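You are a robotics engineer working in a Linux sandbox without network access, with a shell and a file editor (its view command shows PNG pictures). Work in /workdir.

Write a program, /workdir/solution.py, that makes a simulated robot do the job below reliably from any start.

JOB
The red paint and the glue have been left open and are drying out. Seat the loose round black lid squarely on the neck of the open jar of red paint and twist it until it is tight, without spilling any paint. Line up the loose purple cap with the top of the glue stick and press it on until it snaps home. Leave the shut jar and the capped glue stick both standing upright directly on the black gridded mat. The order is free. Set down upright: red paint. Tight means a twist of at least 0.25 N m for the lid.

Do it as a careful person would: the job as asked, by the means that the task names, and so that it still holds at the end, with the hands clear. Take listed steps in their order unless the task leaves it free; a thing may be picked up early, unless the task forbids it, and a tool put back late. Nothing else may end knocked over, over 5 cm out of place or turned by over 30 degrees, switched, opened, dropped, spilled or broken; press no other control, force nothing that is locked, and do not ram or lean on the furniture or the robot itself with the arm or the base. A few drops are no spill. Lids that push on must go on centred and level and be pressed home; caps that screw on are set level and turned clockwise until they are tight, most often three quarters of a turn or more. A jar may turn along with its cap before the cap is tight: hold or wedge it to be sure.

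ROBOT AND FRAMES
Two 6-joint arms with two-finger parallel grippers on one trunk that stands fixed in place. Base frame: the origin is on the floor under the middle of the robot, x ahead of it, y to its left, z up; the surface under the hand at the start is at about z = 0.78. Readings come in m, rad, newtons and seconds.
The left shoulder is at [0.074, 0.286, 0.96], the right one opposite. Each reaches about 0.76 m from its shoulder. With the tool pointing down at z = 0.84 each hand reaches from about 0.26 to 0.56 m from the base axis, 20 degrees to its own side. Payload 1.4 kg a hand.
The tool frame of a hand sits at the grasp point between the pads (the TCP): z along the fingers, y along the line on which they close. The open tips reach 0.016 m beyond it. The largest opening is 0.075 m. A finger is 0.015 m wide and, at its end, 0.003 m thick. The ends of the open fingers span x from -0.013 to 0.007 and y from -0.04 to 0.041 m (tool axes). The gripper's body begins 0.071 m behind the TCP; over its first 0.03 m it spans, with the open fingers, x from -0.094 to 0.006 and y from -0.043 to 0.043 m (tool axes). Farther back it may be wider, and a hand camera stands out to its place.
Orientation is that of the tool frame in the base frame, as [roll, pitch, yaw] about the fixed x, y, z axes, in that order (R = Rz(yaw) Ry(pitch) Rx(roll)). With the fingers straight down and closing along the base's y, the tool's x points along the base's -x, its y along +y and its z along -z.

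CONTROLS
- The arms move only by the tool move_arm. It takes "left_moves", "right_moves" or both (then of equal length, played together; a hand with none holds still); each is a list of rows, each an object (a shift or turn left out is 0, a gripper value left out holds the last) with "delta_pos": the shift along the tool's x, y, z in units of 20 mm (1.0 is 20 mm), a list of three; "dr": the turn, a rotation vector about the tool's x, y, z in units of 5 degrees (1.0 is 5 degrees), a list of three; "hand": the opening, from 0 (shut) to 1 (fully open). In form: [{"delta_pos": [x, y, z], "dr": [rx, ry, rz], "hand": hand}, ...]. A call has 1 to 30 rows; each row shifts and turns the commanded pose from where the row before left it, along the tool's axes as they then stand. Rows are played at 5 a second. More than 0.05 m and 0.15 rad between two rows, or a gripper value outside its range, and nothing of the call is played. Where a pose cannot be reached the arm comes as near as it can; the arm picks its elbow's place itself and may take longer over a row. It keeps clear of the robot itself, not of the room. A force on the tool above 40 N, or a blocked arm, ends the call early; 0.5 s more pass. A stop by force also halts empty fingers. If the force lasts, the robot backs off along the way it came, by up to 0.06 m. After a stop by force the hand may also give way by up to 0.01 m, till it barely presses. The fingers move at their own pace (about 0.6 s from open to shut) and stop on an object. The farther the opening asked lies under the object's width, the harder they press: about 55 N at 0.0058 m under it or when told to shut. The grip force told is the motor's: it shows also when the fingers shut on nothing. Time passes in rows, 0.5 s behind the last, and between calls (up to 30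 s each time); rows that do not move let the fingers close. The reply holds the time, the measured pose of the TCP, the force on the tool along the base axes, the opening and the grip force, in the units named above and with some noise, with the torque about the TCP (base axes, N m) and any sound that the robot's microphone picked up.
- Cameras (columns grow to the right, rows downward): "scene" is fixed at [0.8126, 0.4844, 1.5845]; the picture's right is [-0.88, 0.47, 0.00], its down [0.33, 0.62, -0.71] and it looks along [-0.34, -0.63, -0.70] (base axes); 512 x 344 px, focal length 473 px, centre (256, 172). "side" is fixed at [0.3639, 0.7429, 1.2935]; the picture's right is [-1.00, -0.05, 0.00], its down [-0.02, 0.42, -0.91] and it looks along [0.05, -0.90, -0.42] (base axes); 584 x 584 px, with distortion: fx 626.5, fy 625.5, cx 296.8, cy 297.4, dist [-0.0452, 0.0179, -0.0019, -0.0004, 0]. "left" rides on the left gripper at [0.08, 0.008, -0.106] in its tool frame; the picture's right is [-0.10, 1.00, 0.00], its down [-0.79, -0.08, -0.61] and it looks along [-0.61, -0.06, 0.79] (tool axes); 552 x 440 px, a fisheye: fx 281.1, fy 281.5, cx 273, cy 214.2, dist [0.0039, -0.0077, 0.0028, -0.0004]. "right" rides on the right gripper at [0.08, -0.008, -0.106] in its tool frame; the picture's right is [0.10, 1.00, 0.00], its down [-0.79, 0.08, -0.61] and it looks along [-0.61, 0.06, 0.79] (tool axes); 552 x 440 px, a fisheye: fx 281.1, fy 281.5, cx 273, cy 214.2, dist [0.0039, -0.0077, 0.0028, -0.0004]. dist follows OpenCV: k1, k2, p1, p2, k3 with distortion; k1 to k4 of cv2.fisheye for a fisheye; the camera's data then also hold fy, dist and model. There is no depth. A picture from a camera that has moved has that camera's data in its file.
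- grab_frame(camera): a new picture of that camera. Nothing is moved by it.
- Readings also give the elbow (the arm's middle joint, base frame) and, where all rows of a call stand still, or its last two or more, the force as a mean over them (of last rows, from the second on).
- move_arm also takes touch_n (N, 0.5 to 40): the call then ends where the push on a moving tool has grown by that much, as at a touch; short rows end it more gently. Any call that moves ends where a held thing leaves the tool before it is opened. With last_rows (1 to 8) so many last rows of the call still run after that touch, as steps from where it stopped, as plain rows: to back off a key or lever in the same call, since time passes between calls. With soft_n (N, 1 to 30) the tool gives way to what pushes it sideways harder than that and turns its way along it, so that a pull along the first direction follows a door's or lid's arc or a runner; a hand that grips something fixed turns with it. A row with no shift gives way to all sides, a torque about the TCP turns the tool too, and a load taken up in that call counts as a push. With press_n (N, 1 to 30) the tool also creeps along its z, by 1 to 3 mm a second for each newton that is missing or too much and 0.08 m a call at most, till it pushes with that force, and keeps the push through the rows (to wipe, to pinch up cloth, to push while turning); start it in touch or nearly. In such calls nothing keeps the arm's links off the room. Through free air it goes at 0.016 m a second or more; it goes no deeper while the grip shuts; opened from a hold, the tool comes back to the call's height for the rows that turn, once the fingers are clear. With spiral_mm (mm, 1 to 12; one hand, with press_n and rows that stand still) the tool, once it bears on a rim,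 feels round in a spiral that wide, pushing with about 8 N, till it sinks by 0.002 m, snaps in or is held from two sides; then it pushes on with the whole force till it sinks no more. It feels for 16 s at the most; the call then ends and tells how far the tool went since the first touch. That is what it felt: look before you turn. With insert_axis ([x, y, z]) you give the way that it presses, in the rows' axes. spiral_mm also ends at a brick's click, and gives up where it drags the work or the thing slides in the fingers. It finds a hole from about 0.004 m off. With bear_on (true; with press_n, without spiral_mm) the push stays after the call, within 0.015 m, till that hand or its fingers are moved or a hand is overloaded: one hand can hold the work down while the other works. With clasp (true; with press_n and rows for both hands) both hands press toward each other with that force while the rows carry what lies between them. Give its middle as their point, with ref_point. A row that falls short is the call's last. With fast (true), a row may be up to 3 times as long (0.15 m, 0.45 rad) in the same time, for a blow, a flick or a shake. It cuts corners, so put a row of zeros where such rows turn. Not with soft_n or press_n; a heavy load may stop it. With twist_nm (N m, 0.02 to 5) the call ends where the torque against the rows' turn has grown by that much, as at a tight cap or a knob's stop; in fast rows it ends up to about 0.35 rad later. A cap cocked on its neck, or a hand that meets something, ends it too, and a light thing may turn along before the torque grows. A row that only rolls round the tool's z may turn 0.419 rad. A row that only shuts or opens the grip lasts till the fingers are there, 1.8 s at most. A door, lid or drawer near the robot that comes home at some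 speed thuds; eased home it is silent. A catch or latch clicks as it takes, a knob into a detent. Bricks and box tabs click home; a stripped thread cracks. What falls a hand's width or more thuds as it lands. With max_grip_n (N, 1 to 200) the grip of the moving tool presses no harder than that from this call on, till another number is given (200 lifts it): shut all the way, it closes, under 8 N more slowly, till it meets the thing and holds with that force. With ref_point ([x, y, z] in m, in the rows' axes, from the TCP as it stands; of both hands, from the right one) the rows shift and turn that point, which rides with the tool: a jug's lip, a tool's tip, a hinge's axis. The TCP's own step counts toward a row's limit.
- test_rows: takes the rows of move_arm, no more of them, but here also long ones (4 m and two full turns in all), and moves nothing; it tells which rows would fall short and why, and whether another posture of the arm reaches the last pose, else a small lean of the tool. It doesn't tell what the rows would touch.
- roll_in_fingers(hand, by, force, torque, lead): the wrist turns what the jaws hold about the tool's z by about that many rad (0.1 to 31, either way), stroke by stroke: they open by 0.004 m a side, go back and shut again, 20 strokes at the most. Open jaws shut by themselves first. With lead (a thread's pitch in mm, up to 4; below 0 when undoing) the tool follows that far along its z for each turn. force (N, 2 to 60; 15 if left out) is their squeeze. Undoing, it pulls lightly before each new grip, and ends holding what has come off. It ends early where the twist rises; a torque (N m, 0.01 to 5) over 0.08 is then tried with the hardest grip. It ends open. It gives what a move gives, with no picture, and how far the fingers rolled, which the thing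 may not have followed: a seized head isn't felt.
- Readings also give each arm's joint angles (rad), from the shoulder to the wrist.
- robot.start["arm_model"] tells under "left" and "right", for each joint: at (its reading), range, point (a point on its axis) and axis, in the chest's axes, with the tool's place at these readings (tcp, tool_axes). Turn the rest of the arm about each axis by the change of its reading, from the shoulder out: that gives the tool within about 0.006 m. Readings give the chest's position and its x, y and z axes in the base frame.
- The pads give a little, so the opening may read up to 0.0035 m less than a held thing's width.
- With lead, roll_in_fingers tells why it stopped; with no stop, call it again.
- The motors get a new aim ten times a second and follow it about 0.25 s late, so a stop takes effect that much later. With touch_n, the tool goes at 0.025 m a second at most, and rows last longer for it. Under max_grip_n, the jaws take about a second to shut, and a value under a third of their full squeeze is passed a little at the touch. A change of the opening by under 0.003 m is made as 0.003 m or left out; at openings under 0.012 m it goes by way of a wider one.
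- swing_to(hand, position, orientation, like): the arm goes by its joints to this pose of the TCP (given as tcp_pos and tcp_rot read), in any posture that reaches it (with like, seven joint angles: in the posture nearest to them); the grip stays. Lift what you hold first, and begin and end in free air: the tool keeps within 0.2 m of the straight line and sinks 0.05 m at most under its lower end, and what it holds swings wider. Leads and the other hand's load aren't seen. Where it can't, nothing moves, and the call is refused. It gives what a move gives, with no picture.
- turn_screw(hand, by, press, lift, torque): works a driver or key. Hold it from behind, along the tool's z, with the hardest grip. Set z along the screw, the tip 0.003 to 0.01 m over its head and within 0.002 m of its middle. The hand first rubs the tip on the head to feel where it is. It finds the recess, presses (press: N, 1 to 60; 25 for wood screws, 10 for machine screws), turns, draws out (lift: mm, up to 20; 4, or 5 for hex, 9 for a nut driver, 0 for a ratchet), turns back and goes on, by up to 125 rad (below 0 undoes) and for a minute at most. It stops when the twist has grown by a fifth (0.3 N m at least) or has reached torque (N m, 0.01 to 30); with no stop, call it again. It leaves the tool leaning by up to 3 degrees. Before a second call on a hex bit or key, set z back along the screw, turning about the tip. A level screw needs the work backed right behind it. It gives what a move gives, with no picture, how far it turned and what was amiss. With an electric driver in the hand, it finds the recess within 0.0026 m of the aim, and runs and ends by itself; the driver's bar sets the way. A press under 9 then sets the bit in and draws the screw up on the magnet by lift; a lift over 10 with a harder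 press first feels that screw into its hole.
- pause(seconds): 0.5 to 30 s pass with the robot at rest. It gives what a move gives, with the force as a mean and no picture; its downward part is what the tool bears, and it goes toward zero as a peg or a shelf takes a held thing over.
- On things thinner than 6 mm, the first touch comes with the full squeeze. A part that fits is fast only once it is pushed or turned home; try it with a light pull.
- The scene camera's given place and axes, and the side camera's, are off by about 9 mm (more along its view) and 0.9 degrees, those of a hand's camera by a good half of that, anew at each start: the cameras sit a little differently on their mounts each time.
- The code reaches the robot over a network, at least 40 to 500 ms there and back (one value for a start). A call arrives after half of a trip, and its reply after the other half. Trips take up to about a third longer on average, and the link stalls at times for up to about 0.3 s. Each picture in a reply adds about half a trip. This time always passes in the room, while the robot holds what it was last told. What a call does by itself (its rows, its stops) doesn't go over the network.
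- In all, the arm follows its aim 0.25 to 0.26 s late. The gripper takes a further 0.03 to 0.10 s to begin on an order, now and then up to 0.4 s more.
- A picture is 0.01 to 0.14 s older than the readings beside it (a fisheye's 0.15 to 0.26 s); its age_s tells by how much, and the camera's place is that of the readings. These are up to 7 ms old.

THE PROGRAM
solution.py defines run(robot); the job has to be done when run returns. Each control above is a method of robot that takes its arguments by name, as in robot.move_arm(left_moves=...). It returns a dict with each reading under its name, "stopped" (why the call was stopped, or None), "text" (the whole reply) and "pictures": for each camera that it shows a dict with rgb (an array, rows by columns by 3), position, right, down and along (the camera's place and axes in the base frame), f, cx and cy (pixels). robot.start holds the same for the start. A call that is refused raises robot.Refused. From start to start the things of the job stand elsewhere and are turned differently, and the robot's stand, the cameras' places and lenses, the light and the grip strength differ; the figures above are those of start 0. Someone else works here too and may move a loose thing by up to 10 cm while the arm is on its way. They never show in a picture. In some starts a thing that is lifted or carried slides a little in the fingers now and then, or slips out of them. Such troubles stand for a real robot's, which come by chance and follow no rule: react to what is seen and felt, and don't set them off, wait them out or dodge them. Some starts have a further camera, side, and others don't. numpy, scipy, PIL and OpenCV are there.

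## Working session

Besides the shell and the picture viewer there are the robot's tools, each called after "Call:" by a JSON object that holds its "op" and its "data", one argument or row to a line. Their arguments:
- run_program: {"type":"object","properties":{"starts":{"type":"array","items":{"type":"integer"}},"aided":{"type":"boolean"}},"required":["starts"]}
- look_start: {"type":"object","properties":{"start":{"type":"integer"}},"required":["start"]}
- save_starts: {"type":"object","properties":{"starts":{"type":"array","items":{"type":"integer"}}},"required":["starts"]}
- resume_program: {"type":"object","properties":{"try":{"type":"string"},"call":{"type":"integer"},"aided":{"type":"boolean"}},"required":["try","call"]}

Start 0 reads:
t: 0.0
left_tcp_pos: [0.2695, 0.0408, 1.0174]
left_tcp_rot: [-3.136, 0.003, 3.138]
left_ft_force: [0.6, 0.7, 0.4]
left_moment: [0.0, -0.01, 0.01]
left_finger_gap: 0.075
left_grasp_force: 0.1
left_joint angles: [0.796, 0.363, 0.0, 1.243, 1.527, 1.569, 0.794]
left_elbow: [0.14, 0.2189, 1.2072]
right_tcp_pos: [0.3139, -0.2386, 1.0163]
right_tcp_rot: [3.134, 0.002, 3.141]
right_ft_force: [-1.1, -0.4, 0.6]
right_moment: [0.02, 0.02, 0.02]
right_finger_gap: 0.075
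right_grasp_force: 0.0
right_joint angles: [0.201, 0.129, 0.0, 1.543, 1.466, 1.564, 0.199]
right_elbow: [0.1129, -0.289, 1.2222]
chest position: [0.0, -0.0001, 0.96]
chest axes: [[1.0, -0.0002, 0.0], [0.0002, 1.0, 0.0], [0.0, 0.0, 1.0]]
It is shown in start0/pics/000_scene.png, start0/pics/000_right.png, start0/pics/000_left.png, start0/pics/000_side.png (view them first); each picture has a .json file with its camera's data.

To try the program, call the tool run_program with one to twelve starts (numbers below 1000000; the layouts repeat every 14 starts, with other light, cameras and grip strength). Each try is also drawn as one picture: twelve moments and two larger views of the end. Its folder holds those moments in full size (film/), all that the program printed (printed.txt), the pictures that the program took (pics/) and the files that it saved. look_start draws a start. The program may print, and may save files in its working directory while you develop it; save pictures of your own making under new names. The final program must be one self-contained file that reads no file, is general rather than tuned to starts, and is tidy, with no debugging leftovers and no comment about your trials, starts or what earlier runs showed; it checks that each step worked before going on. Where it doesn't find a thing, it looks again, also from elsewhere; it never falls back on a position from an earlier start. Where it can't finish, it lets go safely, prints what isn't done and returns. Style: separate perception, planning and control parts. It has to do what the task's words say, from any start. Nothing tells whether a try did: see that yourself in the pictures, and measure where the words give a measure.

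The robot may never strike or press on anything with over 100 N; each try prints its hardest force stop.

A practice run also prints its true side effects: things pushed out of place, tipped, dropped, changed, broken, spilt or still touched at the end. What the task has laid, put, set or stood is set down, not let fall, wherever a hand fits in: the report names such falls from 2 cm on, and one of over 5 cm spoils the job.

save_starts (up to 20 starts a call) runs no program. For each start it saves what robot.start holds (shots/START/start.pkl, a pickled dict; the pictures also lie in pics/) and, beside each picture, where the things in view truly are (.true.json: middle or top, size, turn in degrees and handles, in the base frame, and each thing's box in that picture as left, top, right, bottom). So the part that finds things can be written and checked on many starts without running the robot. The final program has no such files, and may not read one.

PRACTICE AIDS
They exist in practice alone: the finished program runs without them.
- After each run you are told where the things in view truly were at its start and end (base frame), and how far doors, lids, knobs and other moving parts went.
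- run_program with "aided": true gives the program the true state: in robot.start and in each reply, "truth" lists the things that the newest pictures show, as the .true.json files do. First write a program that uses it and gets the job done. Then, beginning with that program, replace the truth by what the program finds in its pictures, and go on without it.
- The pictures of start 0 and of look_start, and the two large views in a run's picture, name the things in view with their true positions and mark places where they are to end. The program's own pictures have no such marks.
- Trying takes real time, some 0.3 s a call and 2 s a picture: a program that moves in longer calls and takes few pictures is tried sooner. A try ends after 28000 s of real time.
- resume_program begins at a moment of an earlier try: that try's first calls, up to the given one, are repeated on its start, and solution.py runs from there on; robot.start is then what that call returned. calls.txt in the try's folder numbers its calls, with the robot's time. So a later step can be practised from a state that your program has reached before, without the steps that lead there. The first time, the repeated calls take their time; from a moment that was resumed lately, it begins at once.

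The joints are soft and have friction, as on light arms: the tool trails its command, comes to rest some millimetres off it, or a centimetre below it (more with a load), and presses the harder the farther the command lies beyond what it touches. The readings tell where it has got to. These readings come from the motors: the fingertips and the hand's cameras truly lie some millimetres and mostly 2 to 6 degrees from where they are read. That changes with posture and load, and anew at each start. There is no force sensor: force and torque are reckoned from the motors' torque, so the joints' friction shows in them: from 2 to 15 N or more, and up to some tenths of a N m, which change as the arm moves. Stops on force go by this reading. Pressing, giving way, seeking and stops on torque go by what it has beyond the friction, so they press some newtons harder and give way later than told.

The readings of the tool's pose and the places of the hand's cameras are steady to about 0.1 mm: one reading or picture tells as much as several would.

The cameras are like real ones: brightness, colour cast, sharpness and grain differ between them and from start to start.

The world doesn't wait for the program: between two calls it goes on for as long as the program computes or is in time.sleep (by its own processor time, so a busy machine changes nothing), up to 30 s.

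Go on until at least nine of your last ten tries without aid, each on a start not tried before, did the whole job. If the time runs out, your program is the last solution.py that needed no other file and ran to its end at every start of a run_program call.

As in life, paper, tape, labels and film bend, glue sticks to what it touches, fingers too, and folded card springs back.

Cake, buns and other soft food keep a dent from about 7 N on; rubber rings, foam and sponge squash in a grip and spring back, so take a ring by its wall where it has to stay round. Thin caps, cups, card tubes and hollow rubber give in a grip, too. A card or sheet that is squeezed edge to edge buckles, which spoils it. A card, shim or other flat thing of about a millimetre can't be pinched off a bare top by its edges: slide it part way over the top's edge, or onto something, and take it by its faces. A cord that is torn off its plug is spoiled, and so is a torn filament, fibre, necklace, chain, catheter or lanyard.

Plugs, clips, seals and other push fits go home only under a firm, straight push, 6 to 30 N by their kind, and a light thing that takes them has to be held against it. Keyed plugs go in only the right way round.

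```bash
cd /workdir; ls -laR . | head -50; cat start0/pics/*.json; nproc; free -g; python3 -c "import sys,numpy,scipy,cv2;print(sys.version,numpy.__version__,scipy.__version__,cv2.__version__)"
```

```text
.:
total 16
drwxr-xr-x  4 agent agent 4096 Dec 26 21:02 .
drwxr-xr-x 22 root  root  4096 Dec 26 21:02 ..
drwxr-xr-x  2 agent agent 4096 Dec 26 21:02 pics
drwxr-xr-x  3 agent agent 4096 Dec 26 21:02 start0

./pics:
total 8
drwxr-xr-x 2 agent agent 4096 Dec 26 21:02 .
drwxr-xr-x 4 agent agent 4096 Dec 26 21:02 ..

./start0:
total 12
drwxr-xr-x 3 agent agent 4096 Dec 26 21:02 .
drwxr-xr-x 4 agent agent 4096 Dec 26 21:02 ..
drwxr-xr-x 2 agent agent 4096 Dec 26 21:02 pics

./start0/pics:
total 1516
drwxr-xr-x 2 agent agent   4096 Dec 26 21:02 .
drwxr-xr-x 3 agent agent   4096 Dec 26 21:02 ..
-rw-r--r-- 1 agent agent    276 Jan  1  1970 000_left.json
-rw-r--r-- 1 agent agent 338784 Jan  1  1970 000_left.png
-rw-r--r-- 1 agent agent    276 Jan  1  1970 000_right.json
-rw-r--r-- 1 agent agent 387242 Jan  1  1970 000_right.png
-rw-r--r-- 1 agent agent    197 Jan  1  1970 000_scene.json
-rw-r--r-- 1 agent agent 341052 Jan  1  1970 000_scene.png
-rw-r--r-- 1 agent agent    279 Jan  1  1970 000_side.json
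-rw-r--r-- 1 agent agent 452267 Jan  1  1970 000_side.png
{"position": [0.1912, 0.0495, 1.1231], "right": [0.0996, 0.995, -0.0051], "down": [0.7839, -0.0753, 0.6164], "along": [0.6129, -0.0654, -0.7874], "f": 281.1, "cx": 273.0, "cy": 214.2, "fy": 281.5, "dist": [0.0039, -0.0077, 0.0028, -0.0004], "model": "fisheye", "age_s": 0.241}{"position": [0.2345, -0.2461, 1.1228], "right": [-0.0981, 0.9951, 0.0068], "down": [0.7854, 0.0732, 0.6146], "along": [0.6111, 0.0656, -0.7888], "f": 281.1, "cx": 273.0, "cy": 214.2, "fy": 281.5, "dist": [0.0039, -0.0077, 0.0028, -0.0004], "model": "fisheye", "age_s": 0.243}{"position": [0.8126, 0.4844, 1.5845], "right": [-0.881, 0.4731, 0.0], "down": [0.3326, 0.6195, -0.7111], "along": [-0.3364, -0.6265, -0.7031], "f": 472.6, "cx": 256.0, "cy": 172.0, "age_s": 0.034}{"position": [0.3639, 0.7429, 1.2935], "right": [-0.9986, -0.0537, 0.0], "down": [-0.0227, 0.4223, -0.9062], "along": [0.0487, -0.9049, -0.4229], "f": 626.5, "cx": 296.8, "cy": 297.4, "fy": 625.5, "dist": [-0.0452, 0.0179, -0.0019, -0.0004, 0], "model": "radial", "age_s": 0.044}2
               total        used        free      shared  buff/cache   available
Mem:               3           0           3           0           0           3
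Swap:              0           0           0
3.13.15 (main, Aug  5 2026, 12:25:43) [GCC 15.3.0] 2.3.5 1.16.1 4.12.0
```

View /workdir/start0/pics/000_scene.png

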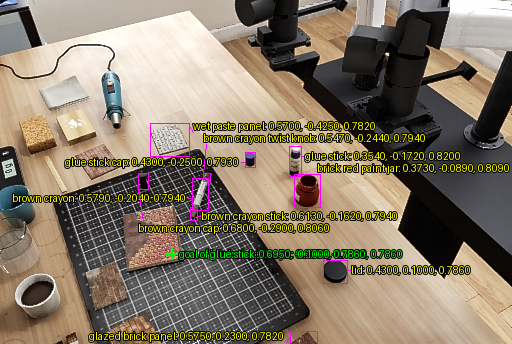

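View /workdir/start0/pics/000_right.png

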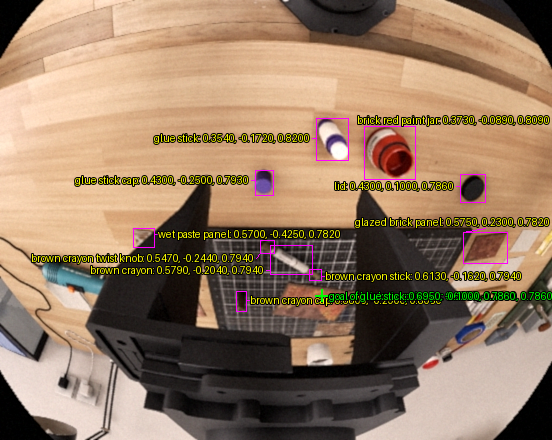

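View /workdir/start0/pics/000_left.png

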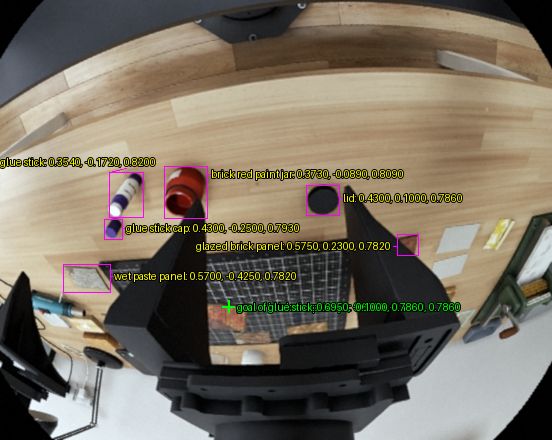

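View /workdir/start0/pics/000_side.png

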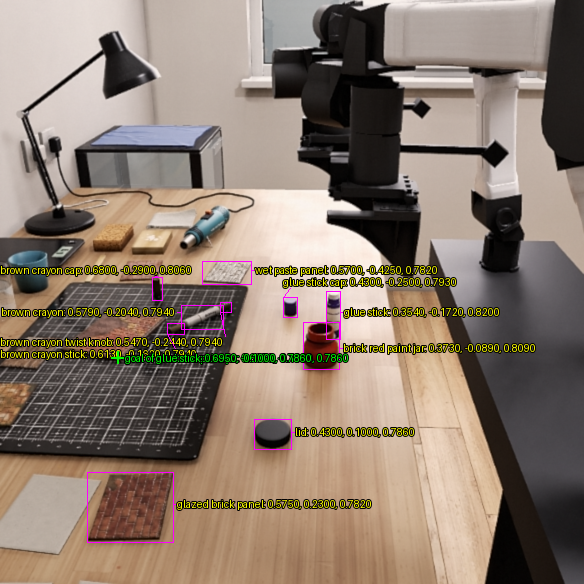

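Call:
{"op": "save_starts", "data": {
  "starts": [0,1,2,3,4,5,6,7,8,9,10,11,12,13,14,15,16,17,18,19]
}}

```text
shots/0: start.pkl, pics/000_scene.true.json, pics/000_right.true.json, pics/000_left.true.json, pics/000_side.true.json
shots/1: start.pkl, pics/000_scene.true.json, pics/000_right.true.json, pics/000_left.true.json, pics/000_side.true.json
shots/2: start.pkl, pics/000_scene.true.json, pics/000_right.true.json, pics/000_left.true.json, pics/000_side.true.json
shots/3: start.pkl, pics/000_scene.true.json, pics/000_right.true.json, pics/000_left.true.json, pics/000_side.true.json
shots/4: start.pkl, pics/000_scene.true.json, pics/000_right.true.json, pics/000_left.true.json, pics/000_side.true.json
shots/5: start.pkl, pics/000_scene.true.json, pics/000_right.true.json, pics/000_left.true.json, pics/000_side.true.json
shots/6: start.pkl, pics/000_scene.true.json, pics/000_right.true.json, pics/000_left.true.json, pics/000_side.true.json
shots/7: start.pkl, pics/000_scene.true.json, pics/000_right.true.json, pics/000_left.true.json, pics/000_side.true.json
shots/8: start.pkl, pics/000_scene.true.json, pics/000_right.true.json, pics/000_left.true.json, pics/000_side.true.json
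shots/9: start.pkl, pics/000_scene.true.json, pics/000_right.true.json, pics/000_left.true.json, pics/000_side.true.json
shots/10: start.pkl, pics/000_scene.true.json, pics/000_right.true.json, pics/000_left.true.json, pics/000_side.true.json
shots/11: start.pkl, pics/000_scene.true.json, pics/000_right.true.json, pics/000_left.true.json, pics/000_side.true.json
shots/12: start.pkl, pics/000_scene.true.json, pics/000_right.true.json, pics/000_left.true.json, pics/000_side.true.json
shots/13: start.pkl, pics/000_scene.true.json, pics/000_right.true.json, pics/000_left.true.json, pics/000_side.true.json
shots/14: start.pkl, pics/000_scene.true.json, pics/000_right.true.json, pics/000_left.true.json, pics/000_side.true.json
shots/15: start.pkl, pics/000_scene.true.json, pics/000_right.true.json, pics/000_left.true.json, pics/000_side.true.json
shots/16: start.pkl, pics/000_scene.true.json, pics/000_right.true.json, pics/000_left.true.json, pics/000_side.true.json
shots/17: start.pkl, pics/000_scene.true.json, pics/000_right.true.json, pics/000_left.true.json, pics/000_side.true.json
shots/18: start.pkl, pics/000_scene.true.json, pics/000_right.true.json, pics/000_left.true.json, pics/000_side.true.json
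shots/19: start.pkl, pics/000_scene.true.json, pics/000_right.true.json, pics/000_left.true.json, pics/000_side.true.json
```

```bash
cd /workdir; ls shots/0 shots/0/pics shots/1/pics; cat shots/0/pics/000_scene.true.json; echo; python3 -c "
import pickle,pprint
d=pickle.load(open('shots/0/start.pkl','rb'))
for k,v in d.items():
    if k=='pictures':
        for c,p in v.items(): print(c,{a:(b if a!='rgb' else b.shape) for a,b in p.items()})
    else: print(k); pprint.pprint(v,width=200)
"
```

```text
shots/0:
pics
start.pkl

shots/0/pics:
000_left.json
000_left.png
000_left.true.json
000_right.json
000_right.png
000_right.true.json
000_scene.json
000_scene.png
000_scene.true.json
000_side.json
000_side.png
000_side.true.json

shots/1/pics:
000_left.json
000_left.png
000_left.true.json
000_right.json
000_right.png
000_right.true.json
000_scene.json
000_scene.png
000_scene.true.json
000_side.json
000_side.png
000_side.true.json
{"time_s": 0.0, "things": [{"name": "brick red paint jar", "centre": [0.373, -0.089, 0.809], "size": [0.054, 0.054, 0.058], "yaw": 8.0, "tilt": 0, "foot_top_z": [0.78, 0.838], "box": [294, 174, 320, 207]}, {"name": "glass craft mat", "top": [0.695, -0.1, 0.786], "size": [0.46, 0.31], "yaw": -90.0}, {"name": "glue stick", "centre": [0.354, -0.172, 0.82], "size": [0.023, 0.023, 0.08], "yaw": 173.0, "tilt": 0, "foot_top_z": [0.78, 0.86], "box": [289, 146, 301, 176]}, {"name": "glue stick cap", "centre": [0.43, -0.25, 0.793], "size": [0.023, 0.023, 0.026], "yaw": -90.0, "tilt": 0, "foot_top_z": [0.78, 0.806], "box": [245, 152, 255, 167]}, {"name": "lid", "centre": [0.43, 0.1, 0.786], "size": [0.046, 0.046, 0.013], "yaw": -90.0, "tilt": 0, "foot_top_z": [0.78, 0.793], "box": [323, 260, 347, 283]}, {"name": "brown crayon twist knob", "centre": [0.547,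 -0.244, 0.794], "handles": [[0.547, -0.244, 0.794]], "moves": "turns", "axis": [0.63, 0.78, 0.0], "pivot": [0.541, -0.251, 0.794], "now": 1260.0, "shut_open": [0.0, 1260.0], "box": [203, 173, 210, 181]}, {"name": "brown crayon", "centre": [0.579, -0.204, 0.794], "size": [0.014, 0.014, 0.085], "yaw": -129.0, "tilt": 90, "foot_top_z": [0.786, 0.801], "box": [192, 178, 208, 210]}, {"name": "brown crayon stick", "centre": [0.613, -0.162, 0.794], "moves": "slides", "axis": [0.63, 0.78, 0.0], "now": 0.028, "shut_open": [0.0, 0.028], "box": [190, 207, 197, 220]}, {"name": "wet paste panel", "centre": [0.57, -0.425, 0.782], "size": [0.1, 0.075, 0.004], "yaw": -96.0, "tilt": 0, "foot_top_z": [0.78, 0.784], "box": [150, 123, 189, 156]}, {"name": "brown crayon cap", "centre": [0.68, -0.29, 0.806], "size": [0.015, 0.015, 0.04], "yaw": -90.0, "tilt": 0, "foot_top_z": [0.786, 0.826], "box": [138, 173, 148, 189]}, {"name": "glazed brick panel", "centre": [0.575, 0.23, 0.782], "size": [0.1, 0.075, 0.004], "yaw": -85.0, "tilt": 0, "foot_top_z": [0.78, 0.784], "box": [290, 331, 317, 344]}]}
stopped
None
text
('t: 0.0\n'
 'left_tcp_pos: [0.2695, 0.0408, 1.0174]\n'
 'left_tcp_rot: [-3.136, 0.003, 3.138]\n'
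 'left_ft_force: [0.6, 0.7, 0.4]\n'
 'left_moment: [0.0, -0.01, 0.01]\n'
 'left_finger_gap: 0.075\n'
 'left_grasp_force: 0.1\n'
 'left_joint angles: [0.796, 0.363, 0.0, 1.243, 1.527, 1.569, 0.794]\n'
 'left_elbow: [0.14, 0.2189, 1.2072]\n'
 'right_tcp_pos: [0.3139, -0.2386, 1.0163]\n'
 'right_tcp_rot: [3.134, 0.002, 3.141]\n'
 'right_ft_force: [-1.1, -0.4, 0.6]\n'
 'right_moment: [0.02, 0.02, 0.02]\n'
 'right_finger_gap: 0.075\n'
 'right_grasp_force: 0.0\n'
 'right_joint angles: [0.201, 0.129, 0.0, 1.543, 1.466, 1.564, 0.199]\n'
 'right_elbow: [0.1129, -0.289, 1.2222]\n'
 'chest position: [0.0, -0.0001, 0.96]\n'
 'chest axes: [[1.0, -0.0002, 0.0], [0.0002, 1.0, 0.0], [0.0, 0.0, 1.0]]')
t
0.0
left_tcp_pos
[0.2695, 0.0408, 1.0174]
left_tcp_rot
[-3.136, 0.003, 3.138]
left_ft_force
[0.6, 0.7, 0.4]
left_moment
[0.0, -0.01, 0.01]
left_finger_gap
0.075
left_grasp_force
0.1
left_joint angles
[0.796, 0.363, 0.0, 1.243, 1.527, 1.569, 0.794]
left_elbow
[0.14, 0.2189, 1.2072]
right_tcp_pos
[0.3139, -0.2386, 1.0163]
right_tcp_rot
[3.134, 0.002, 3.141]
right_ft_force
[-1.1, -0.4, 0.6]
right_moment
[0.02, 0.02, 0.02]
right_finger_gap
0.075
right_grasp_force
0.0
right_joint angles
[0.201, 0.129, 0.0, 1.543, 1.466, 1.564, 0.199]
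right_elbow
[0.1129, -0.289, 1.2222]
chest position
[0.0, -0.0001, 0.96]
chest axes
[[1.0, -0.0002, 0.0], [0.0002, 1.0, 0.0], [0.0, 0.0, 1.0]]
scene {'position': array([0.8126, 0.4844, 1.5845]), 'right': array([-0.881 ,  0.4731,  0.    ]), 'down': array([ 0.3326,  0.6195, -0.7111]), 'along': array([-0.3364, -0.6265, -0.7031]), 'f': 472.6, 'cx': 256.0, 'cy': 172.0, 'age_s': 0.034, 'rgb': (344, 512, 3)}
right {'position': array([ 0.2345, -0.2461,  1.1228]), 'right': array([-0.0981,  0.9951,  0.0068]), 'down': array([0.7854, 0.0732, 0.6146]), 'along': array([ 0.6111,  0.0656, -0.7888]), 'f': 281.1, 'cx': 273.0, 'cy': 214.2, 'fy': 281.5, 'dist': array([ 0.0039, -0.0077,  0.0028, -0.0004]), 'model': 'fisheye', 'age_s': 0.243, 'rgb': (440, 552, 3)}
left {'position': array([0.1912, 0.0495, 1.1231]), 'right': array([ 0.0996,  0.995 , -0.0051]), 'down': array([ 0.7839, -0.0753,  0.6164]), 'along': array([ 0.6129, -0.0654, -0.7874]), 'f': 281.1, 'cx': 273.0, 'cy': 214.2, 'fy': 281.5, 'dist': array([ 0.0039, -0.0077,  0.0028, -0.0004]), 'model': 'fisheye', 'age_s': 0.241, 'rgb': (440, 552, 3)}
side {'position': array([0.3639, 0.7429, 1.2935]), 'right': array([-0.9986, -0.0537,  0.    ]), 'down': array([-0.0227,  0.4223, -0.9062]), 'along': array([ 0.0487, -0.9049, -0.4229]), 'f': 626.5, 'cx': 296.8, 'cy': 297.4, 'fy': 625.5, 'dist': array([-0.0452,  0.0179, -0.0019, -0.0004,  0.    ]), 'model': 'radial', 'age_s': 0.044, 'rgb': (584, 584, 3)}
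arm_model
{'left': {'at': [0.79604, 0.36373, 0.0, 1.24302, 1.52786, 1.56957, 0.79325],
          'axis': [[0.0, 0.0, -1.0], [0.7146, 0.6995, 0.0], [0.0, 0.0, 0.0], [0.7146, 0.6995, 0.0], [0.7146, 0.6995, 0.0], [0.6995, -0.7146, 0.0071], [-0.0041, 0.0059, 1.0]],
          'point': [[0.06, 0.3, -0.0409], [0.074, 0.2857, 0.0], [0.074, 0.2857, 0.0], [0.1397, 0.2186, 0.2467], [0.3125, 0.0421, 0.2979], [0.3405, 0.0135, 0.2242], [0.313, 0.0415, 0.1886]],
          'range': [[-2.58309, 3.01942], [-1.53589, 2.05949], [0.0, 0.0], [0.03491, 3.05433], [-1.53589, 1.53589], [0.03491, 3.10669], [-2.05949, 2.05949]],
          'slides': [False, False, False, False, False, False, False],
          'tcp': [0.2695, 0.0408, 0.0574],
          'tool_axes': [[-1.0, 0.0028, -0.0041], [0.0028, 1.0, -0.0059], [0.0041, -0.0059, -1.0]]},
 'right': {'at': [0.20001, 0.12898, 0.0, 1.54339, 1.46625, 1.56451, 0.19967],
           'axis': [[0.0, 0.0, 1.0], [-0.1987, 0.9801, 0.0], [0.0, 0.0, 0.0], [-0.1987, 0.9801, 0.0], [-0.1987, 0.9801, 0.0], [-0.9801, -0.1987, -0.003], [0.0017, 0.0068, -1.0]],
           'point': [[0.06, -0.3, -0.0409], [0.0796, -0.296, 0.0], [0.0796, -0.296, 0.0], [0.1129, -0.2893, 0.2618], [0.3577, -0.2396, 0.2967], [0.3966, -0.2318, 0.2228], [0.358, -0.2394, 0.1874]],
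           'range': [[-2.58309, 3.01942], [-1.53589, 2.05949], [0.0, 0.0], [0.03491, 3.05433], [-1.53589, 1.53589], [0.03491, 3.10669], [-2.05949, 2.05949]],
           'slides': [False, False, False, False, False, False, False],
           'tcp': [0.3142, -0.2385, 0.0563],
           'tool_axes': [[-1.0, -0.0003, -0.0017], [-0.0003, 1.0, 0.0068], [0.0017, 0.0068, -1.0]]}}
```

```bash
cd /workdir; cat > tab.py <<'E'
import json,glob,pickle,sys
for s in range(20):
    th={}
    for f in glob.glob(f'shots/{s}/pics/*.true.json'):
        for t in json.load(open(f))['things']: th[t['name']]=t
    d=pickle.load(open(f'shots/{s}/start.pkl','rb'))
    print('==',s,list(d['pictures']),d['left_tcp_pos'],d['right_tcp_pos'], {c:p['rgb'].shape[:2] for c,p in d['pictures'].items()})
    for n,t in th.items():
        if 'knob' in n or 'crayon stick' in n: continue
        print('   ',n,t.get('centre',t.get('top')),t.get('size'),t.get('yaw'),t.get('tilt'))
E
python3 tab.py
python3 -c "
from PIL import Image
for c in ['scene']:
  for k in range(2):
    W=Image.new('RGB',(512*3,344*3))
    for i in range(9):
        im=Image.open(f'shots/{k*9+i}/pics/000_{c}.png'); W.paste(im.resize((512,344)),((i%3)*512,(i//3)*344))
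    W.save(f'pics/m_{c}{k}.png')
"
```

```text
== 0 ['scene', 'right', 'left', 'side'] [0.2695, 0.0408, 1.0174] [0.3139, -0.2386, 1.0163] {'scene': (344, 512), 'right': (440, 552), 'left': (440, 552), 'side': (584, 584)}
    brick red paint jar [0.373, -0.089, 0.809] [0.054, 0.054, 0.058] 8.0 0
    glass craft mat [0.695, -0.1, 0.786] [0.46, 0.31] -90.0 None
    glue stick [0.354, -0.172, 0.82] [0.023, 0.023, 0.08] 173.0 0
    glue stick cap [0.43, -0.25, 0.793] [0.023, 0.023, 0.026] -90.0 0
    lid [0.43, 0.1, 0.786] [0.046, 0.046, 0.013] -90.0 0
    brown crayon [0.579, -0.204, 0.794] [0.014, 0.014, 0.085] -129.0 90
    wet paste panel [0.57, -0.425, 0.782] [0.1, 0.075, 0.004] -96.0 0
    brown crayon cap [0.68, -0.29, 0.806] [0.015, 0.015, 0.04] -90.0 0
    glazed brick panel [0.575, 0.23, 0.782] [0.1, 0.075, 0.004] -85.0 0
== 1 ['scene', 'right', 'left', 'side'] [0.2586, 0.0873, 1.0164] [0.2979, -0.157, 1.0194] {'scene': (344, 512), 'right': (440, 552), 'left': (440, 552), 'side': (584, 584)}
    brick red paint jar [0.403, -0.006, 0.809] [0.054, 0.054, 0.058] 116.0 0
    glass craft mat [0.645, -0.05, 0.783] [0.508, 0.356, 0.006] -90.0 0
    glue stick [0.426, -0.149, 0.82] [0.023, 0.023, 0.08] -133.0 0
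    glue stick cap [0.38, -0.2, 0.793] [0.023, 0.023, 0.026] -90.0 0
    lid [0.38, 0.15, 0.786] [0.046, 0.046, 0.013] -90.0 0
    brown crayon [0.529, -0.154, 0.794] [0.014, 0.014, 0.085] -129.0 90
    wet paste panel [0.52, -0.375, 0.782] [0.1, 0.075, 0.004] -96.0 0
    brown crayon cap [0.63, -0.24, 0.806] [0.015, 0.015, 0.04] -90.0 0
    glazed brick panel [0.525, 0.28, 0.782] [0.1, 0.075, 0.004] -85.0 0
    ruined brick wall panel [0.663, -0.095, 0.79] [0.146, 0.11, 0.006] -104.0 0
== 2 ['scene', 'right', 'left', 'side'] [0.2599, 0.0859, 1.0166] [0.2897, -0.1642, 1.0161] {'scene': (344, 512), 'right': (440, 552), 'left': (440, 552), 'side': (584, 584)}
    brick red paint jar [0.353, 0.047, 0.809] [0.054, 0.054, 0.058] -171.0 0
    glass craft mat [0.695, -0.05, 0.786] [0.46, 0.31] -90.0 None
    glue stick [0.423, -0.16, 0.82] [0.023, 0.023, 0.08] 68.0 0
    glue stick cap [0.43, -0.2, 0.793] [0.023, 0.023, 0.026] -90.0 0
    lid [0.43, 0.15, 0.786] [0.046, 0.046, 0.013] -90.0 0
    brown crayon [0.579, -0.154, 0.794] [0.014, 0.014, 0.085] -129.0 90
    wet paste panel [0.57, -0.375, 0.782] [0.1, 0.075, 0.004] -96.0 0
    glazed brick panel [0.575, 0.28, 0.782] [0.1, 0.075, 0.004] -85.0 0
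    brown crayon cap [0.68, -0.24, 0.806] [0.015, 0.015, 0.04] -90.0 0
== 3 ['scene', 'right', 'left', 'side'] [0.2563, 0.0959, 1.016] [0.274, -0.1895, 1.0162] {'scene': (344, 512), 'right': (440, 552), 'left': (440, 552), 'side': (584, 584)}
    brick red paint jar [0.337, -0.041, 0.809] [0.054, 0.054, 0.058] -170.0 0
    glass craft mat [0.645, -0.05, 0.786] [0.46, 0.31] -90.0 None
    glue stick [0.375, -0.126, 0.82] [0.023, 0.023, 0.08] 72.0 0
    glue stick cap [0.38, -0.2, 0.793] [0.023, 0.023, 0.026] -90.0 0
    lid [0.38, 0.15, 0.786] [0.046, 0.046, 0.013] -90.0 0
    brown crayon [0.529, -0.154, 0.794] [0.014, 0.014, 0.085] -129.0 90
    wet paste panel [0.52, -0.375, 0.782] [0.1, 0.075, 0.004] -96.0 0
    glazed brick panel [0.525, 0.28, 0.782] [0.1, 0.075, 0.004] -85.0 0
    brown crayon cap [0.63, -0.24, 0.806] [0.015, 0.015, 0.04] -90.0 0
== 4 ['scene', 'right', 'left', 'side'] [0.2619, 0.0742, 1.0171] [0.2824, -0.1733, 1.0168] {'scene': (344, 512), 'right': (440, 552), 'left': (440, 552), 'side': (584, 584)}
    brick red paint jar [0.471, -0.02, 0.809] [0.054, 0.054, 0.058] -17.0 0
    glass craft mat [0.695, -0.05, 0.786] [0.46, 0.31] -90.0 None
    glue stick [0.382, 0.002, 0.82] [0.023, 0.023, 0.08] 47.0 0
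    glue stick cap [0.43, -0.2, 0.793] [0.023, 0.023, 0.026] -90.0 0
    lid [0.43, 0.15, 0.786] [0.046, 0.046, 0.013] -90.0 0
    brown crayon [0.579, -0.154, 0.794] [0.014, 0.014, 0.085] -129.0 90
    wet paste panel [0.57, -0.375, 0.782] [0.1, 0.075, 0.004] -96.0 0
    glazed brick panel [0.575, 0.28, 0.782] [0.1, 0.075, 0.004] -85.0 0
== 5 ['scene', 'right', 'left', 'side'] [0.2867, 0.4267, 1.0147] [0.2922, -0.1607, 1.0168] {'scene': (344, 512), 'right': (440, 552), 'left': (440, 552), 'side': (584, 584)}
    brick red paint jar [0.426, 0.023, 0.809] [0.054, 0.054, 0.058] -143.0 0
    glass craft mat [0.695, -0.1, 0.786] [0.46, 0.31] -90.0 None
    glue stick [0.364, -0.158, 0.82] [0.023, 0.023, 0.08] -145.0 0
    glue stick cap [0.43, -0.25, 0.793] [0.023, 0.023, 0.026] -90.0 0
    brown crayon [0.579, -0.204, 0.794] [0.014, 0.014, 0.085] -129.0 90
    blank grey board [0.655, 0.385, 0.781] [0.09, 0.07, 0.002] -86.0 0
    lid [0.43, 0.1, 0.786] [0.046, 0.046, 0.013] -90.0 0
    paste spreader [0.575, 0.5, 0.784] [0.085, 0.05, 0.008] -12.0 0
    glazed brick panel [0.575, 0.23, 0.782] [0.1, 0.075, 0.004] -85.0 0
    wet paste panel [0.57, -0.425, 0.782] [0.1, 0.075, 0.004] -96.0 0
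== 6 ['scene', 'right', 'left', 'side'] [0.2885, 0.1675, 1.0169] [0.2635, -0.0718, 1.0168] {'scene': (344, 512), 'right': (440, 552), 'left': (440, 552), 'side': (584, 584)}
    brick red paint jar [0.412, 0.118, 0.809] [0.054, 0.054, 0.058] -66.0 0
    glass craft mat [0.745, 0.0, 0.786] [0.46, 0.31] -90.0 None
    glue stick [0.451, 0.011, 0.82] [0.023, 0.023, 0.08] 53.0 0
    lid [0.48, 0.2, 0.786] [0.046, 0.046, 0.013] -90.0 0
    glue stick cap [0.48, -0.15, 0.793] [0.023, 0.023, 0.026] -90.0 0
    brown crayon [0.629, -0.104, 0.794] [0.014, 0.014, 0.085] -129.0 90
    glazed brick panel [0.625, 0.33, 0.782] [0.1, 0.075, 0.004] -85.0 0
== 7 ['scene', 'right', 'left', 'side'] [0.2634, 0.0695, 1.0162] [0.2839, -0.1725, 1.0159] {'scene': (344, 512), 'right': (440, 552), 'left': (440, 552), 'side': (584, 584)}
    brick red paint jar [0.329, -0.081, 0.809] [0.054, 0.054, 0.058] 20.0 0
    glass craft mat [0.645, -0.1, 0.783] [0.508, 0.356, 0.006] -90.0 0
    glue stick [0.406, -0.114, 0.82] [0.023, 0.023, 0.08] 60.0 0
    glue stick cap [0.38, -0.25, 0.793] [0.023, 0.023, 0.026] -90.0 0
    lid [0.38, 0.1, 0.786] [0.046, 0.046, 0.013] -90.0 0
    brown crayon [0.529, -0.204, 0.794] [0.014, 0.014, 0.085] -129.0 90
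    glazed brick panel [0.525, 0.23, 0.782] [0.1, 0.075, 0.004] -85.0 0
    wet paste panel [0.52, -0.425, 0.782] [0.1, 0.075, 0.004] -96.0 0
    brown crayon cap [0.63, -0.29, 0.806] [0.015, 0.015, 0.04] -90.0 0
    ruined brick wall panel [0.663, -0.145, 0.79] [0.146, 0.11, 0.006] -104.0 0
== 8 ['scene', 'right', 'left', 'side'] [0.2634, 0.0664, 1.0175] [0.2971, -0.146, 1.0161] {'scene': (344, 512), 'right': (440, 552), 'left': (440, 552), 'side': (584, 584)}
    brick red paint jar [0.357, 0.055, 0.809] [0.054, 0.054, 0.058] -69.0 0
    glass craft mat [0.695, -0.05, 0.786] [0.46, 0.31] -90.0 None
    glue stick [0.349, -0.133, 0.82] [0.023, 0.023, 0.08] -13.0 0
    glue stick cap [0.43, -0.2, 0.793] [0.023, 0.023, 0.026] -90.0 0
    lid [0.43, 0.15, 0.786] [0.046, 0.046, 0.013] -90.0 0
    brown crayon [0.579, -0.154, 0.794] [0.014, 0.014, 0.085] -129.0 90
    wet paste panel [0.57, -0.375, 0.782] [0.1, 0.075, 0.004] -96.0 0
    glazed brick panel [0.575, 0.28, 0.782] [0.1, 0.075, 0.004] -85.0 0
    brown crayon cap [0.68, -0.24, 0.806] [0.015, 0.015, 0.04] -90.0 0
== 9 ['scene', 'right', 'left', 'side'] [0.27, 0.4524, 1.0135] [0.3022, -0.1437, 1.0166] {'scene': (344, 512), 'right': (440, 552), 'left': (440, 552), 'side': (584, 584)}
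    brick red paint jar [0.45, 0.078, 0.809] [0.054, 0.054, 0.058] 96.0 0
    glass craft mat [0.695, -0.05, 0.786] [0.46, 0.31] -90.0 None
    glue stick [0.473, -0.186, 0.82] [0.023, 0.023, 0.08] -60.0 0
    glue stick cap [0.43, -0.2, 0.793] [0.023, 0.023, 0.026] -90.0 0
    brown crayon [0.579, -0.154, 0.794] [0.014, 0.014, 0.085] -129.0 90
    blank grey board [0.565, 0.43, 0.781] [0.09, 0.07, 0.002] -93.0 0
    lid [0.43, 0.15, 0.786] [0.046, 0.046, 0.013] -90.0 0
    paste spreader [0.575, 0.55, 0.784] [0.085, 0.05, 0.008] -12.0 0
    glazed brick panel [0.575, 0.28, 0.782] [0.1, 0.075, 0.004] -85.0 0
    wet paste panel [0.57, -0.375, 0.782] [0.1, 0.075, 0.004] -96.0 0
    brown crayon cap [0.68, -0.24, 0.806] [0.015, 0.015, 0.04] -90.0 0
== 10 ['scene', 'right', 'left', 'side'] [0.2582, 0.0875, 1.0165] [0.2897, -0.1618, 1.0162] {'scene': (344, 512), 'right': (440, 552), 'left': (440, 552), 'side': (584, 584)}
    brick red paint jar [0.439, -0.016, 0.809] [0.054, 0.054, 0.058] -107.0 0
    glass craft mat [0.695, 0.0, 0.786] [0.46, 0.31] -90.0 None
    glue stick [0.479, -0.13, 0.82] [0.023, 0.023, 0.08] -132.0 0
    glue stick cap [0.43, -0.15, 0.793] [0.023, 0.023, 0.026] -90.0 0
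    lid [0.43, 0.2, 0.786] [0.046, 0.046, 0.013] -90.0 0
    brown crayon [0.579, -0.104, 0.794] [0.014, 0.014, 0.085] -129.0 90
    wet paste panel [0.57, -0.325, 0.782] [0.1, 0.075, 0.004] -96.0 0
    brown crayon cap [0.68, -0.19, 0.806] [0.015, 0.015, 0.04] -90.0 0
== 11 ['scene', 'right', 'left', 'side'] [0.2665, 0.0534, 1.0174] [0.2897, -0.167, 1.0161] {'scene': (344, 512), 'right': (440, 552), 'left': (440, 552), 'side': (584, 584)}
    brick red paint jar [0.41, -0.037, 0.809] [0.054, 0.054, 0.058] 153.0 0
    glass craft mat [0.695, -0.05, 0.786] [0.46, 0.31] -90.0 None
    glue stick [0.43, -0.14, 0.82] [0.023, 0.023, 0.08] -38.0 0
    glue stick cap [0.43, -0.2, 0.793] [0.023, 0.023, 0.026] -90.0 0
    lid [0.43, 0.15, 0.786] [0.046, 0.046, 0.013] -90.0 0
    brown crayon [0.579, -0.154, 0.794] [0.014, 0.014, 0.085] -129.0 90
    wet paste panel [0.57, -0.375, 0.782] [0.1, 0.075, 0.004] -96.0 0
    brown crayon cap [0.68, -0.24, 0.806] [0.015, 0.015, 0.04] -90.0 0
== 12 ['scene', 'right', 'left', 'side'] [0.2926, 0.1586, 1.0168] [0.2644, -0.0711, 1.0167] {'scene': (344, 512), 'right': (440, 552), 'left': (440, 552), 'side': (584, 584)}
    brick red paint jar [0.326, 0.137, 0.809] [0.054, 0.054, 0.058] 9.0 0
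    glass craft mat [0.695, 0.0, 0.786] [0.46, 0.31] -90.0 None
    glue stick [0.415, 0.014, 0.82] [0.023, 0.023, 0.08] 38.0 0
    lid [0.43, 0.2, 0.786] [0.046, 0.046, 0.013] -90.0 0
    glue stick cap [0.43, -0.15, 0.793] [0.023, 0.023, 0.026] -90.0 0
    brown crayon [0.579, -0.104, 0.794] [0.014, 0.014, 0.085] -129.0 90
    glazed brick panel [0.575, 0.33, 0.782] [0.1, 0.075, 0.004] -85.0 0
== 13 ['scene', 'right', 'left', 'side'] [0.2626, 0.0761, 1.0166] [0.2785, -0.1838, 1.016] {'scene': (344, 512), 'right': (440, 552), 'left': (440, 552), 'side': (584, 584)}
    brick red paint jar [0.413, -0.018, 0.809] [0.054, 0.054, 0.058] 45.0 0
    glass craft mat [0.695, -0.05, 0.786] [0.46, 0.31] -90.0 None
    glue stick [0.421, -0.136, 0.82] [0.023, 0.023, 0.08] 106.0 0
    glue stick cap [0.43, -0.2, 0.793] [0.023, 0.023, 0.026] -90.0 0
    lid [0.43, 0.15, 0.786] [0.046, 0.046, 0.013] -90.0 0
    brown crayon [0.579, -0.154, 0.794] [0.014, 0.014, 0.085] -129.0 90
    wet paste panel [0.57, -0.375, 0.782] [0.1, 0.075, 0.004] -96.0 0
    glazed brick panel [0.575, 0.28, 0.782] [0.1, 0.075, 0.004] -85.0 0
== 14 ['scene', 'right', 'left', 'side'] [0.2674, 0.0569, 1.017] [0.3219, -0.2278, 1.0164] {'scene': (344, 512), 'right': (440, 552), 'left': (440, 552), 'side': (584, 584)}
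    brick red paint jar [0.373, -0.089, 0.809] [0.054, 0.054, 0.058] 8.0 0
    glass craft mat [0.695, -0.1, 0.786] [0.46, 0.31] -90.0 None
    glue stick [0.354, -0.172, 0.82] [0.023, 0.023, 0.08] 173.0 0
    glue stick cap [0.43, -0.25, 0.793] [0.023, 0.023, 0.026] -90.0 0
    lid [0.43, 0.1, 0.786] [0.046, 0.046, 0.013] -90.0 0
    brown crayon [0.579, -0.204, 0.794] [0.014, 0.014, 0.085] -129.0 90
    wet paste panel [0.57, -0.425, 0.782] [0.1, 0.075, 0.004] -96.0 0
    brown crayon cap [0.68, -0.29, 0.806] [0.015, 0.015, 0.04] -90.0 0
    glazed brick panel [0.575, 0.23, 0.782] [0.1, 0.075, 0.004] -85.0 0
== 15 ['scene', 'right', 'left', 'side'] [0.2809, 0.4353, 1.014] [0.2815, -0.1773, 1.0166] {'scene': (344, 512), 'right': (440, 552), 'left': (440, 552), 'side': (584, 584)}
    brick red paint jar [0.403, -0.006, 0.809] [0.054, 0.054, 0.058] 116.0 0
    glass craft mat [0.645, -0.05, 0.786] [0.46, 0.31] -90.0 None
    glue stick [0.426, -0.149, 0.82] [0.023, 0.023, 0.08] -133.0 0
    glue stick cap [0.38, -0.2, 0.793] [0.023, 0.023, 0.026] -90.0 0
    blank grey board [0.605, 0.435, 0.781] [0.09, 0.07, 0.002] -86.0 0
    brown crayon [0.529, -0.154, 0.794] [0.014, 0.014, 0.085] -129.0 90
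    paste spreader [0.525, 0.55, 0.784] [0.085, 0.05, 0.008] -12.0 0
    glazed brick panel [0.525, 0.28, 0.782] [0.1, 0.075, 0.004] -85.0 0
    lid [0.38, 0.15, 0.786] [0.046, 0.046, 0.013] -90.0 0
    wet paste panel [0.52, -0.375, 0.782] [0.1, 0.075, 0.004] -96.0 0
    brown crayon cap [0.63, -0.24, 0.806] [0.015, 0.015, 0.04] -90.0 0
    backing board [0.62, 0.295, 0.781] [0.11, 0.085, 0.002] -94.0 0
== 16 ['scene', 'right', 'left', 'side'] [0.264, 0.0699, 1.0171] [0.2521, -0.1066, 1.0166] {'scene': (344, 512), 'right': (440, 552), 'left': (440, 552), 'side': (584, 584)}
    brick red paint jar [0.353, 0.047, 0.809] [0.054, 0.054, 0.058] -171.0 0
    glass craft mat [0.695, -0.05, 0.786] [0.46, 0.31] -90.0 None
    glue stick [0.423, -0.16, 0.82] [0.023, 0.023, 0.08] 68.0 0
    lid [0.43, 0.15, 0.786] [0.046, 0.046, 0.013] -90.0 0
    glue stick cap [0.43, -0.2, 0.793] [0.023, 0.023, 0.026] -90.0 0
    brown crayon [0.579, -0.154, 0.794] [0.014, 0.014, 0.085] -129.0 90
    glazed brick panel [0.575, 0.28, 0.782] [0.1, 0.075, 0.004] -85.0 0
== 17 ['scene', 'right', 'left', 'side'] [0.2623, 0.0785, 1.0163] [0.2746, -0.1899, 1.0165] {'scene': (344, 512), 'right': (440, 552), 'left': (440, 552), 'side': (584, 584)}
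    brick red paint jar [0.337, -0.041, 0.809] [0.054, 0.054, 0.058] -170.0 0
    glass craft mat [0.645, -0.05, 0.786] [0.46, 0.31] -90.0 None
    glue stick [0.375, -0.126, 0.82] [0.023, 0.023, 0.08] 72.0 0
    glue stick cap [0.38, -0.2, 0.793] [0.023, 0.023, 0.026] -90.0 0
    lid [0.38, 0.15, 0.786] [0.046, 0.046, 0.013] -90.0 0
    brown crayon [0.529, -0.154, 0.794] [0.014, 0.014, 0.085] -129.0 90
    wet paste panel [0.52, -0.375, 0.782] [0.1, 0.075, 0.004] -96.0 0
    glazed brick panel [0.525, 0.28, 0.782] [0.1, 0.075, 0.004] -85.0 0
    brown crayon cap [0.63, -0.24, 0.806] [0.015, 0.015, 0.04] -90.0 0
== 18 ['scene', 'right', 'left', 'side'] [0.2635, 0.0752, 1.0167] [0.2939, -0.153, 1.0168] {'scene': (344, 512), 'right': (440, 552), 'left': (440, 552), 'side': (584, 584)}
    brick red paint jar [0.471, -0.02, 0.809] [0.054, 0.054, 0.058] -17.0 0
    glass craft mat [0.695, -0.05, 0.786] [0.46, 0.31] -90.0 None
    glue stick [0.382, 0.002, 0.82] [0.023, 0.023, 0.08] 47.0 0
    glue stick cap [0.43, -0.2, 0.793] [0.023, 0.023, 0.026] -90.0 0
    lid [0.43, 0.15, 0.786] [0.046, 0.046, 0.013] -90.0 0
    brown crayon [0.579, -0.154, 0.794] [0.014, 0.014, 0.085] -129.0 90
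    wet paste panel [0.57, -0.375, 0.782] [0.1, 0.075, 0.004] -96.0 0
    glazed brick panel [0.575, 0.28, 0.782] [0.1, 0.075, 0.004] -85.0 0
== 19 ['scene', 'right', 'left', 'side'] [0.2576, 0.0885, 1.0162] [0.2795, -0.1822, 1.0164] {'scene': (344, 512), 'right': (440, 552), 'left': (440, 552), 'side': (584, 584)}
    brick red paint jar [0.426, 0.023, 0.809] [0.054, 0.054, 0.058] -143.0 0
    glass craft mat [0.695, -0.1, 0.786] [0.46, 0.31] -90.0 None
    glue stick [0.364, -0.158, 0.82] [0.023, 0.023, 0.08] -145.0 0
    glue stick cap [0.43, -0.25, 0.793] [0.023, 0.023, 0.026] -90.0 0
    lid [0.43, 0.1, 0.786] [0.046, 0.046, 0.013] -90.0 0
    brown crayon [0.579, -0.204, 0.794] [0.014, 0.014, 0.085] -129.0 90
    glazed brick panel [0.575, 0.23, 0.782] [0.1, 0.075, 0.004] -85.0 0
    wet paste panel [0.57, -0.425, 0.782] [0.1, 0.075, 0.004] -96.0 0
```

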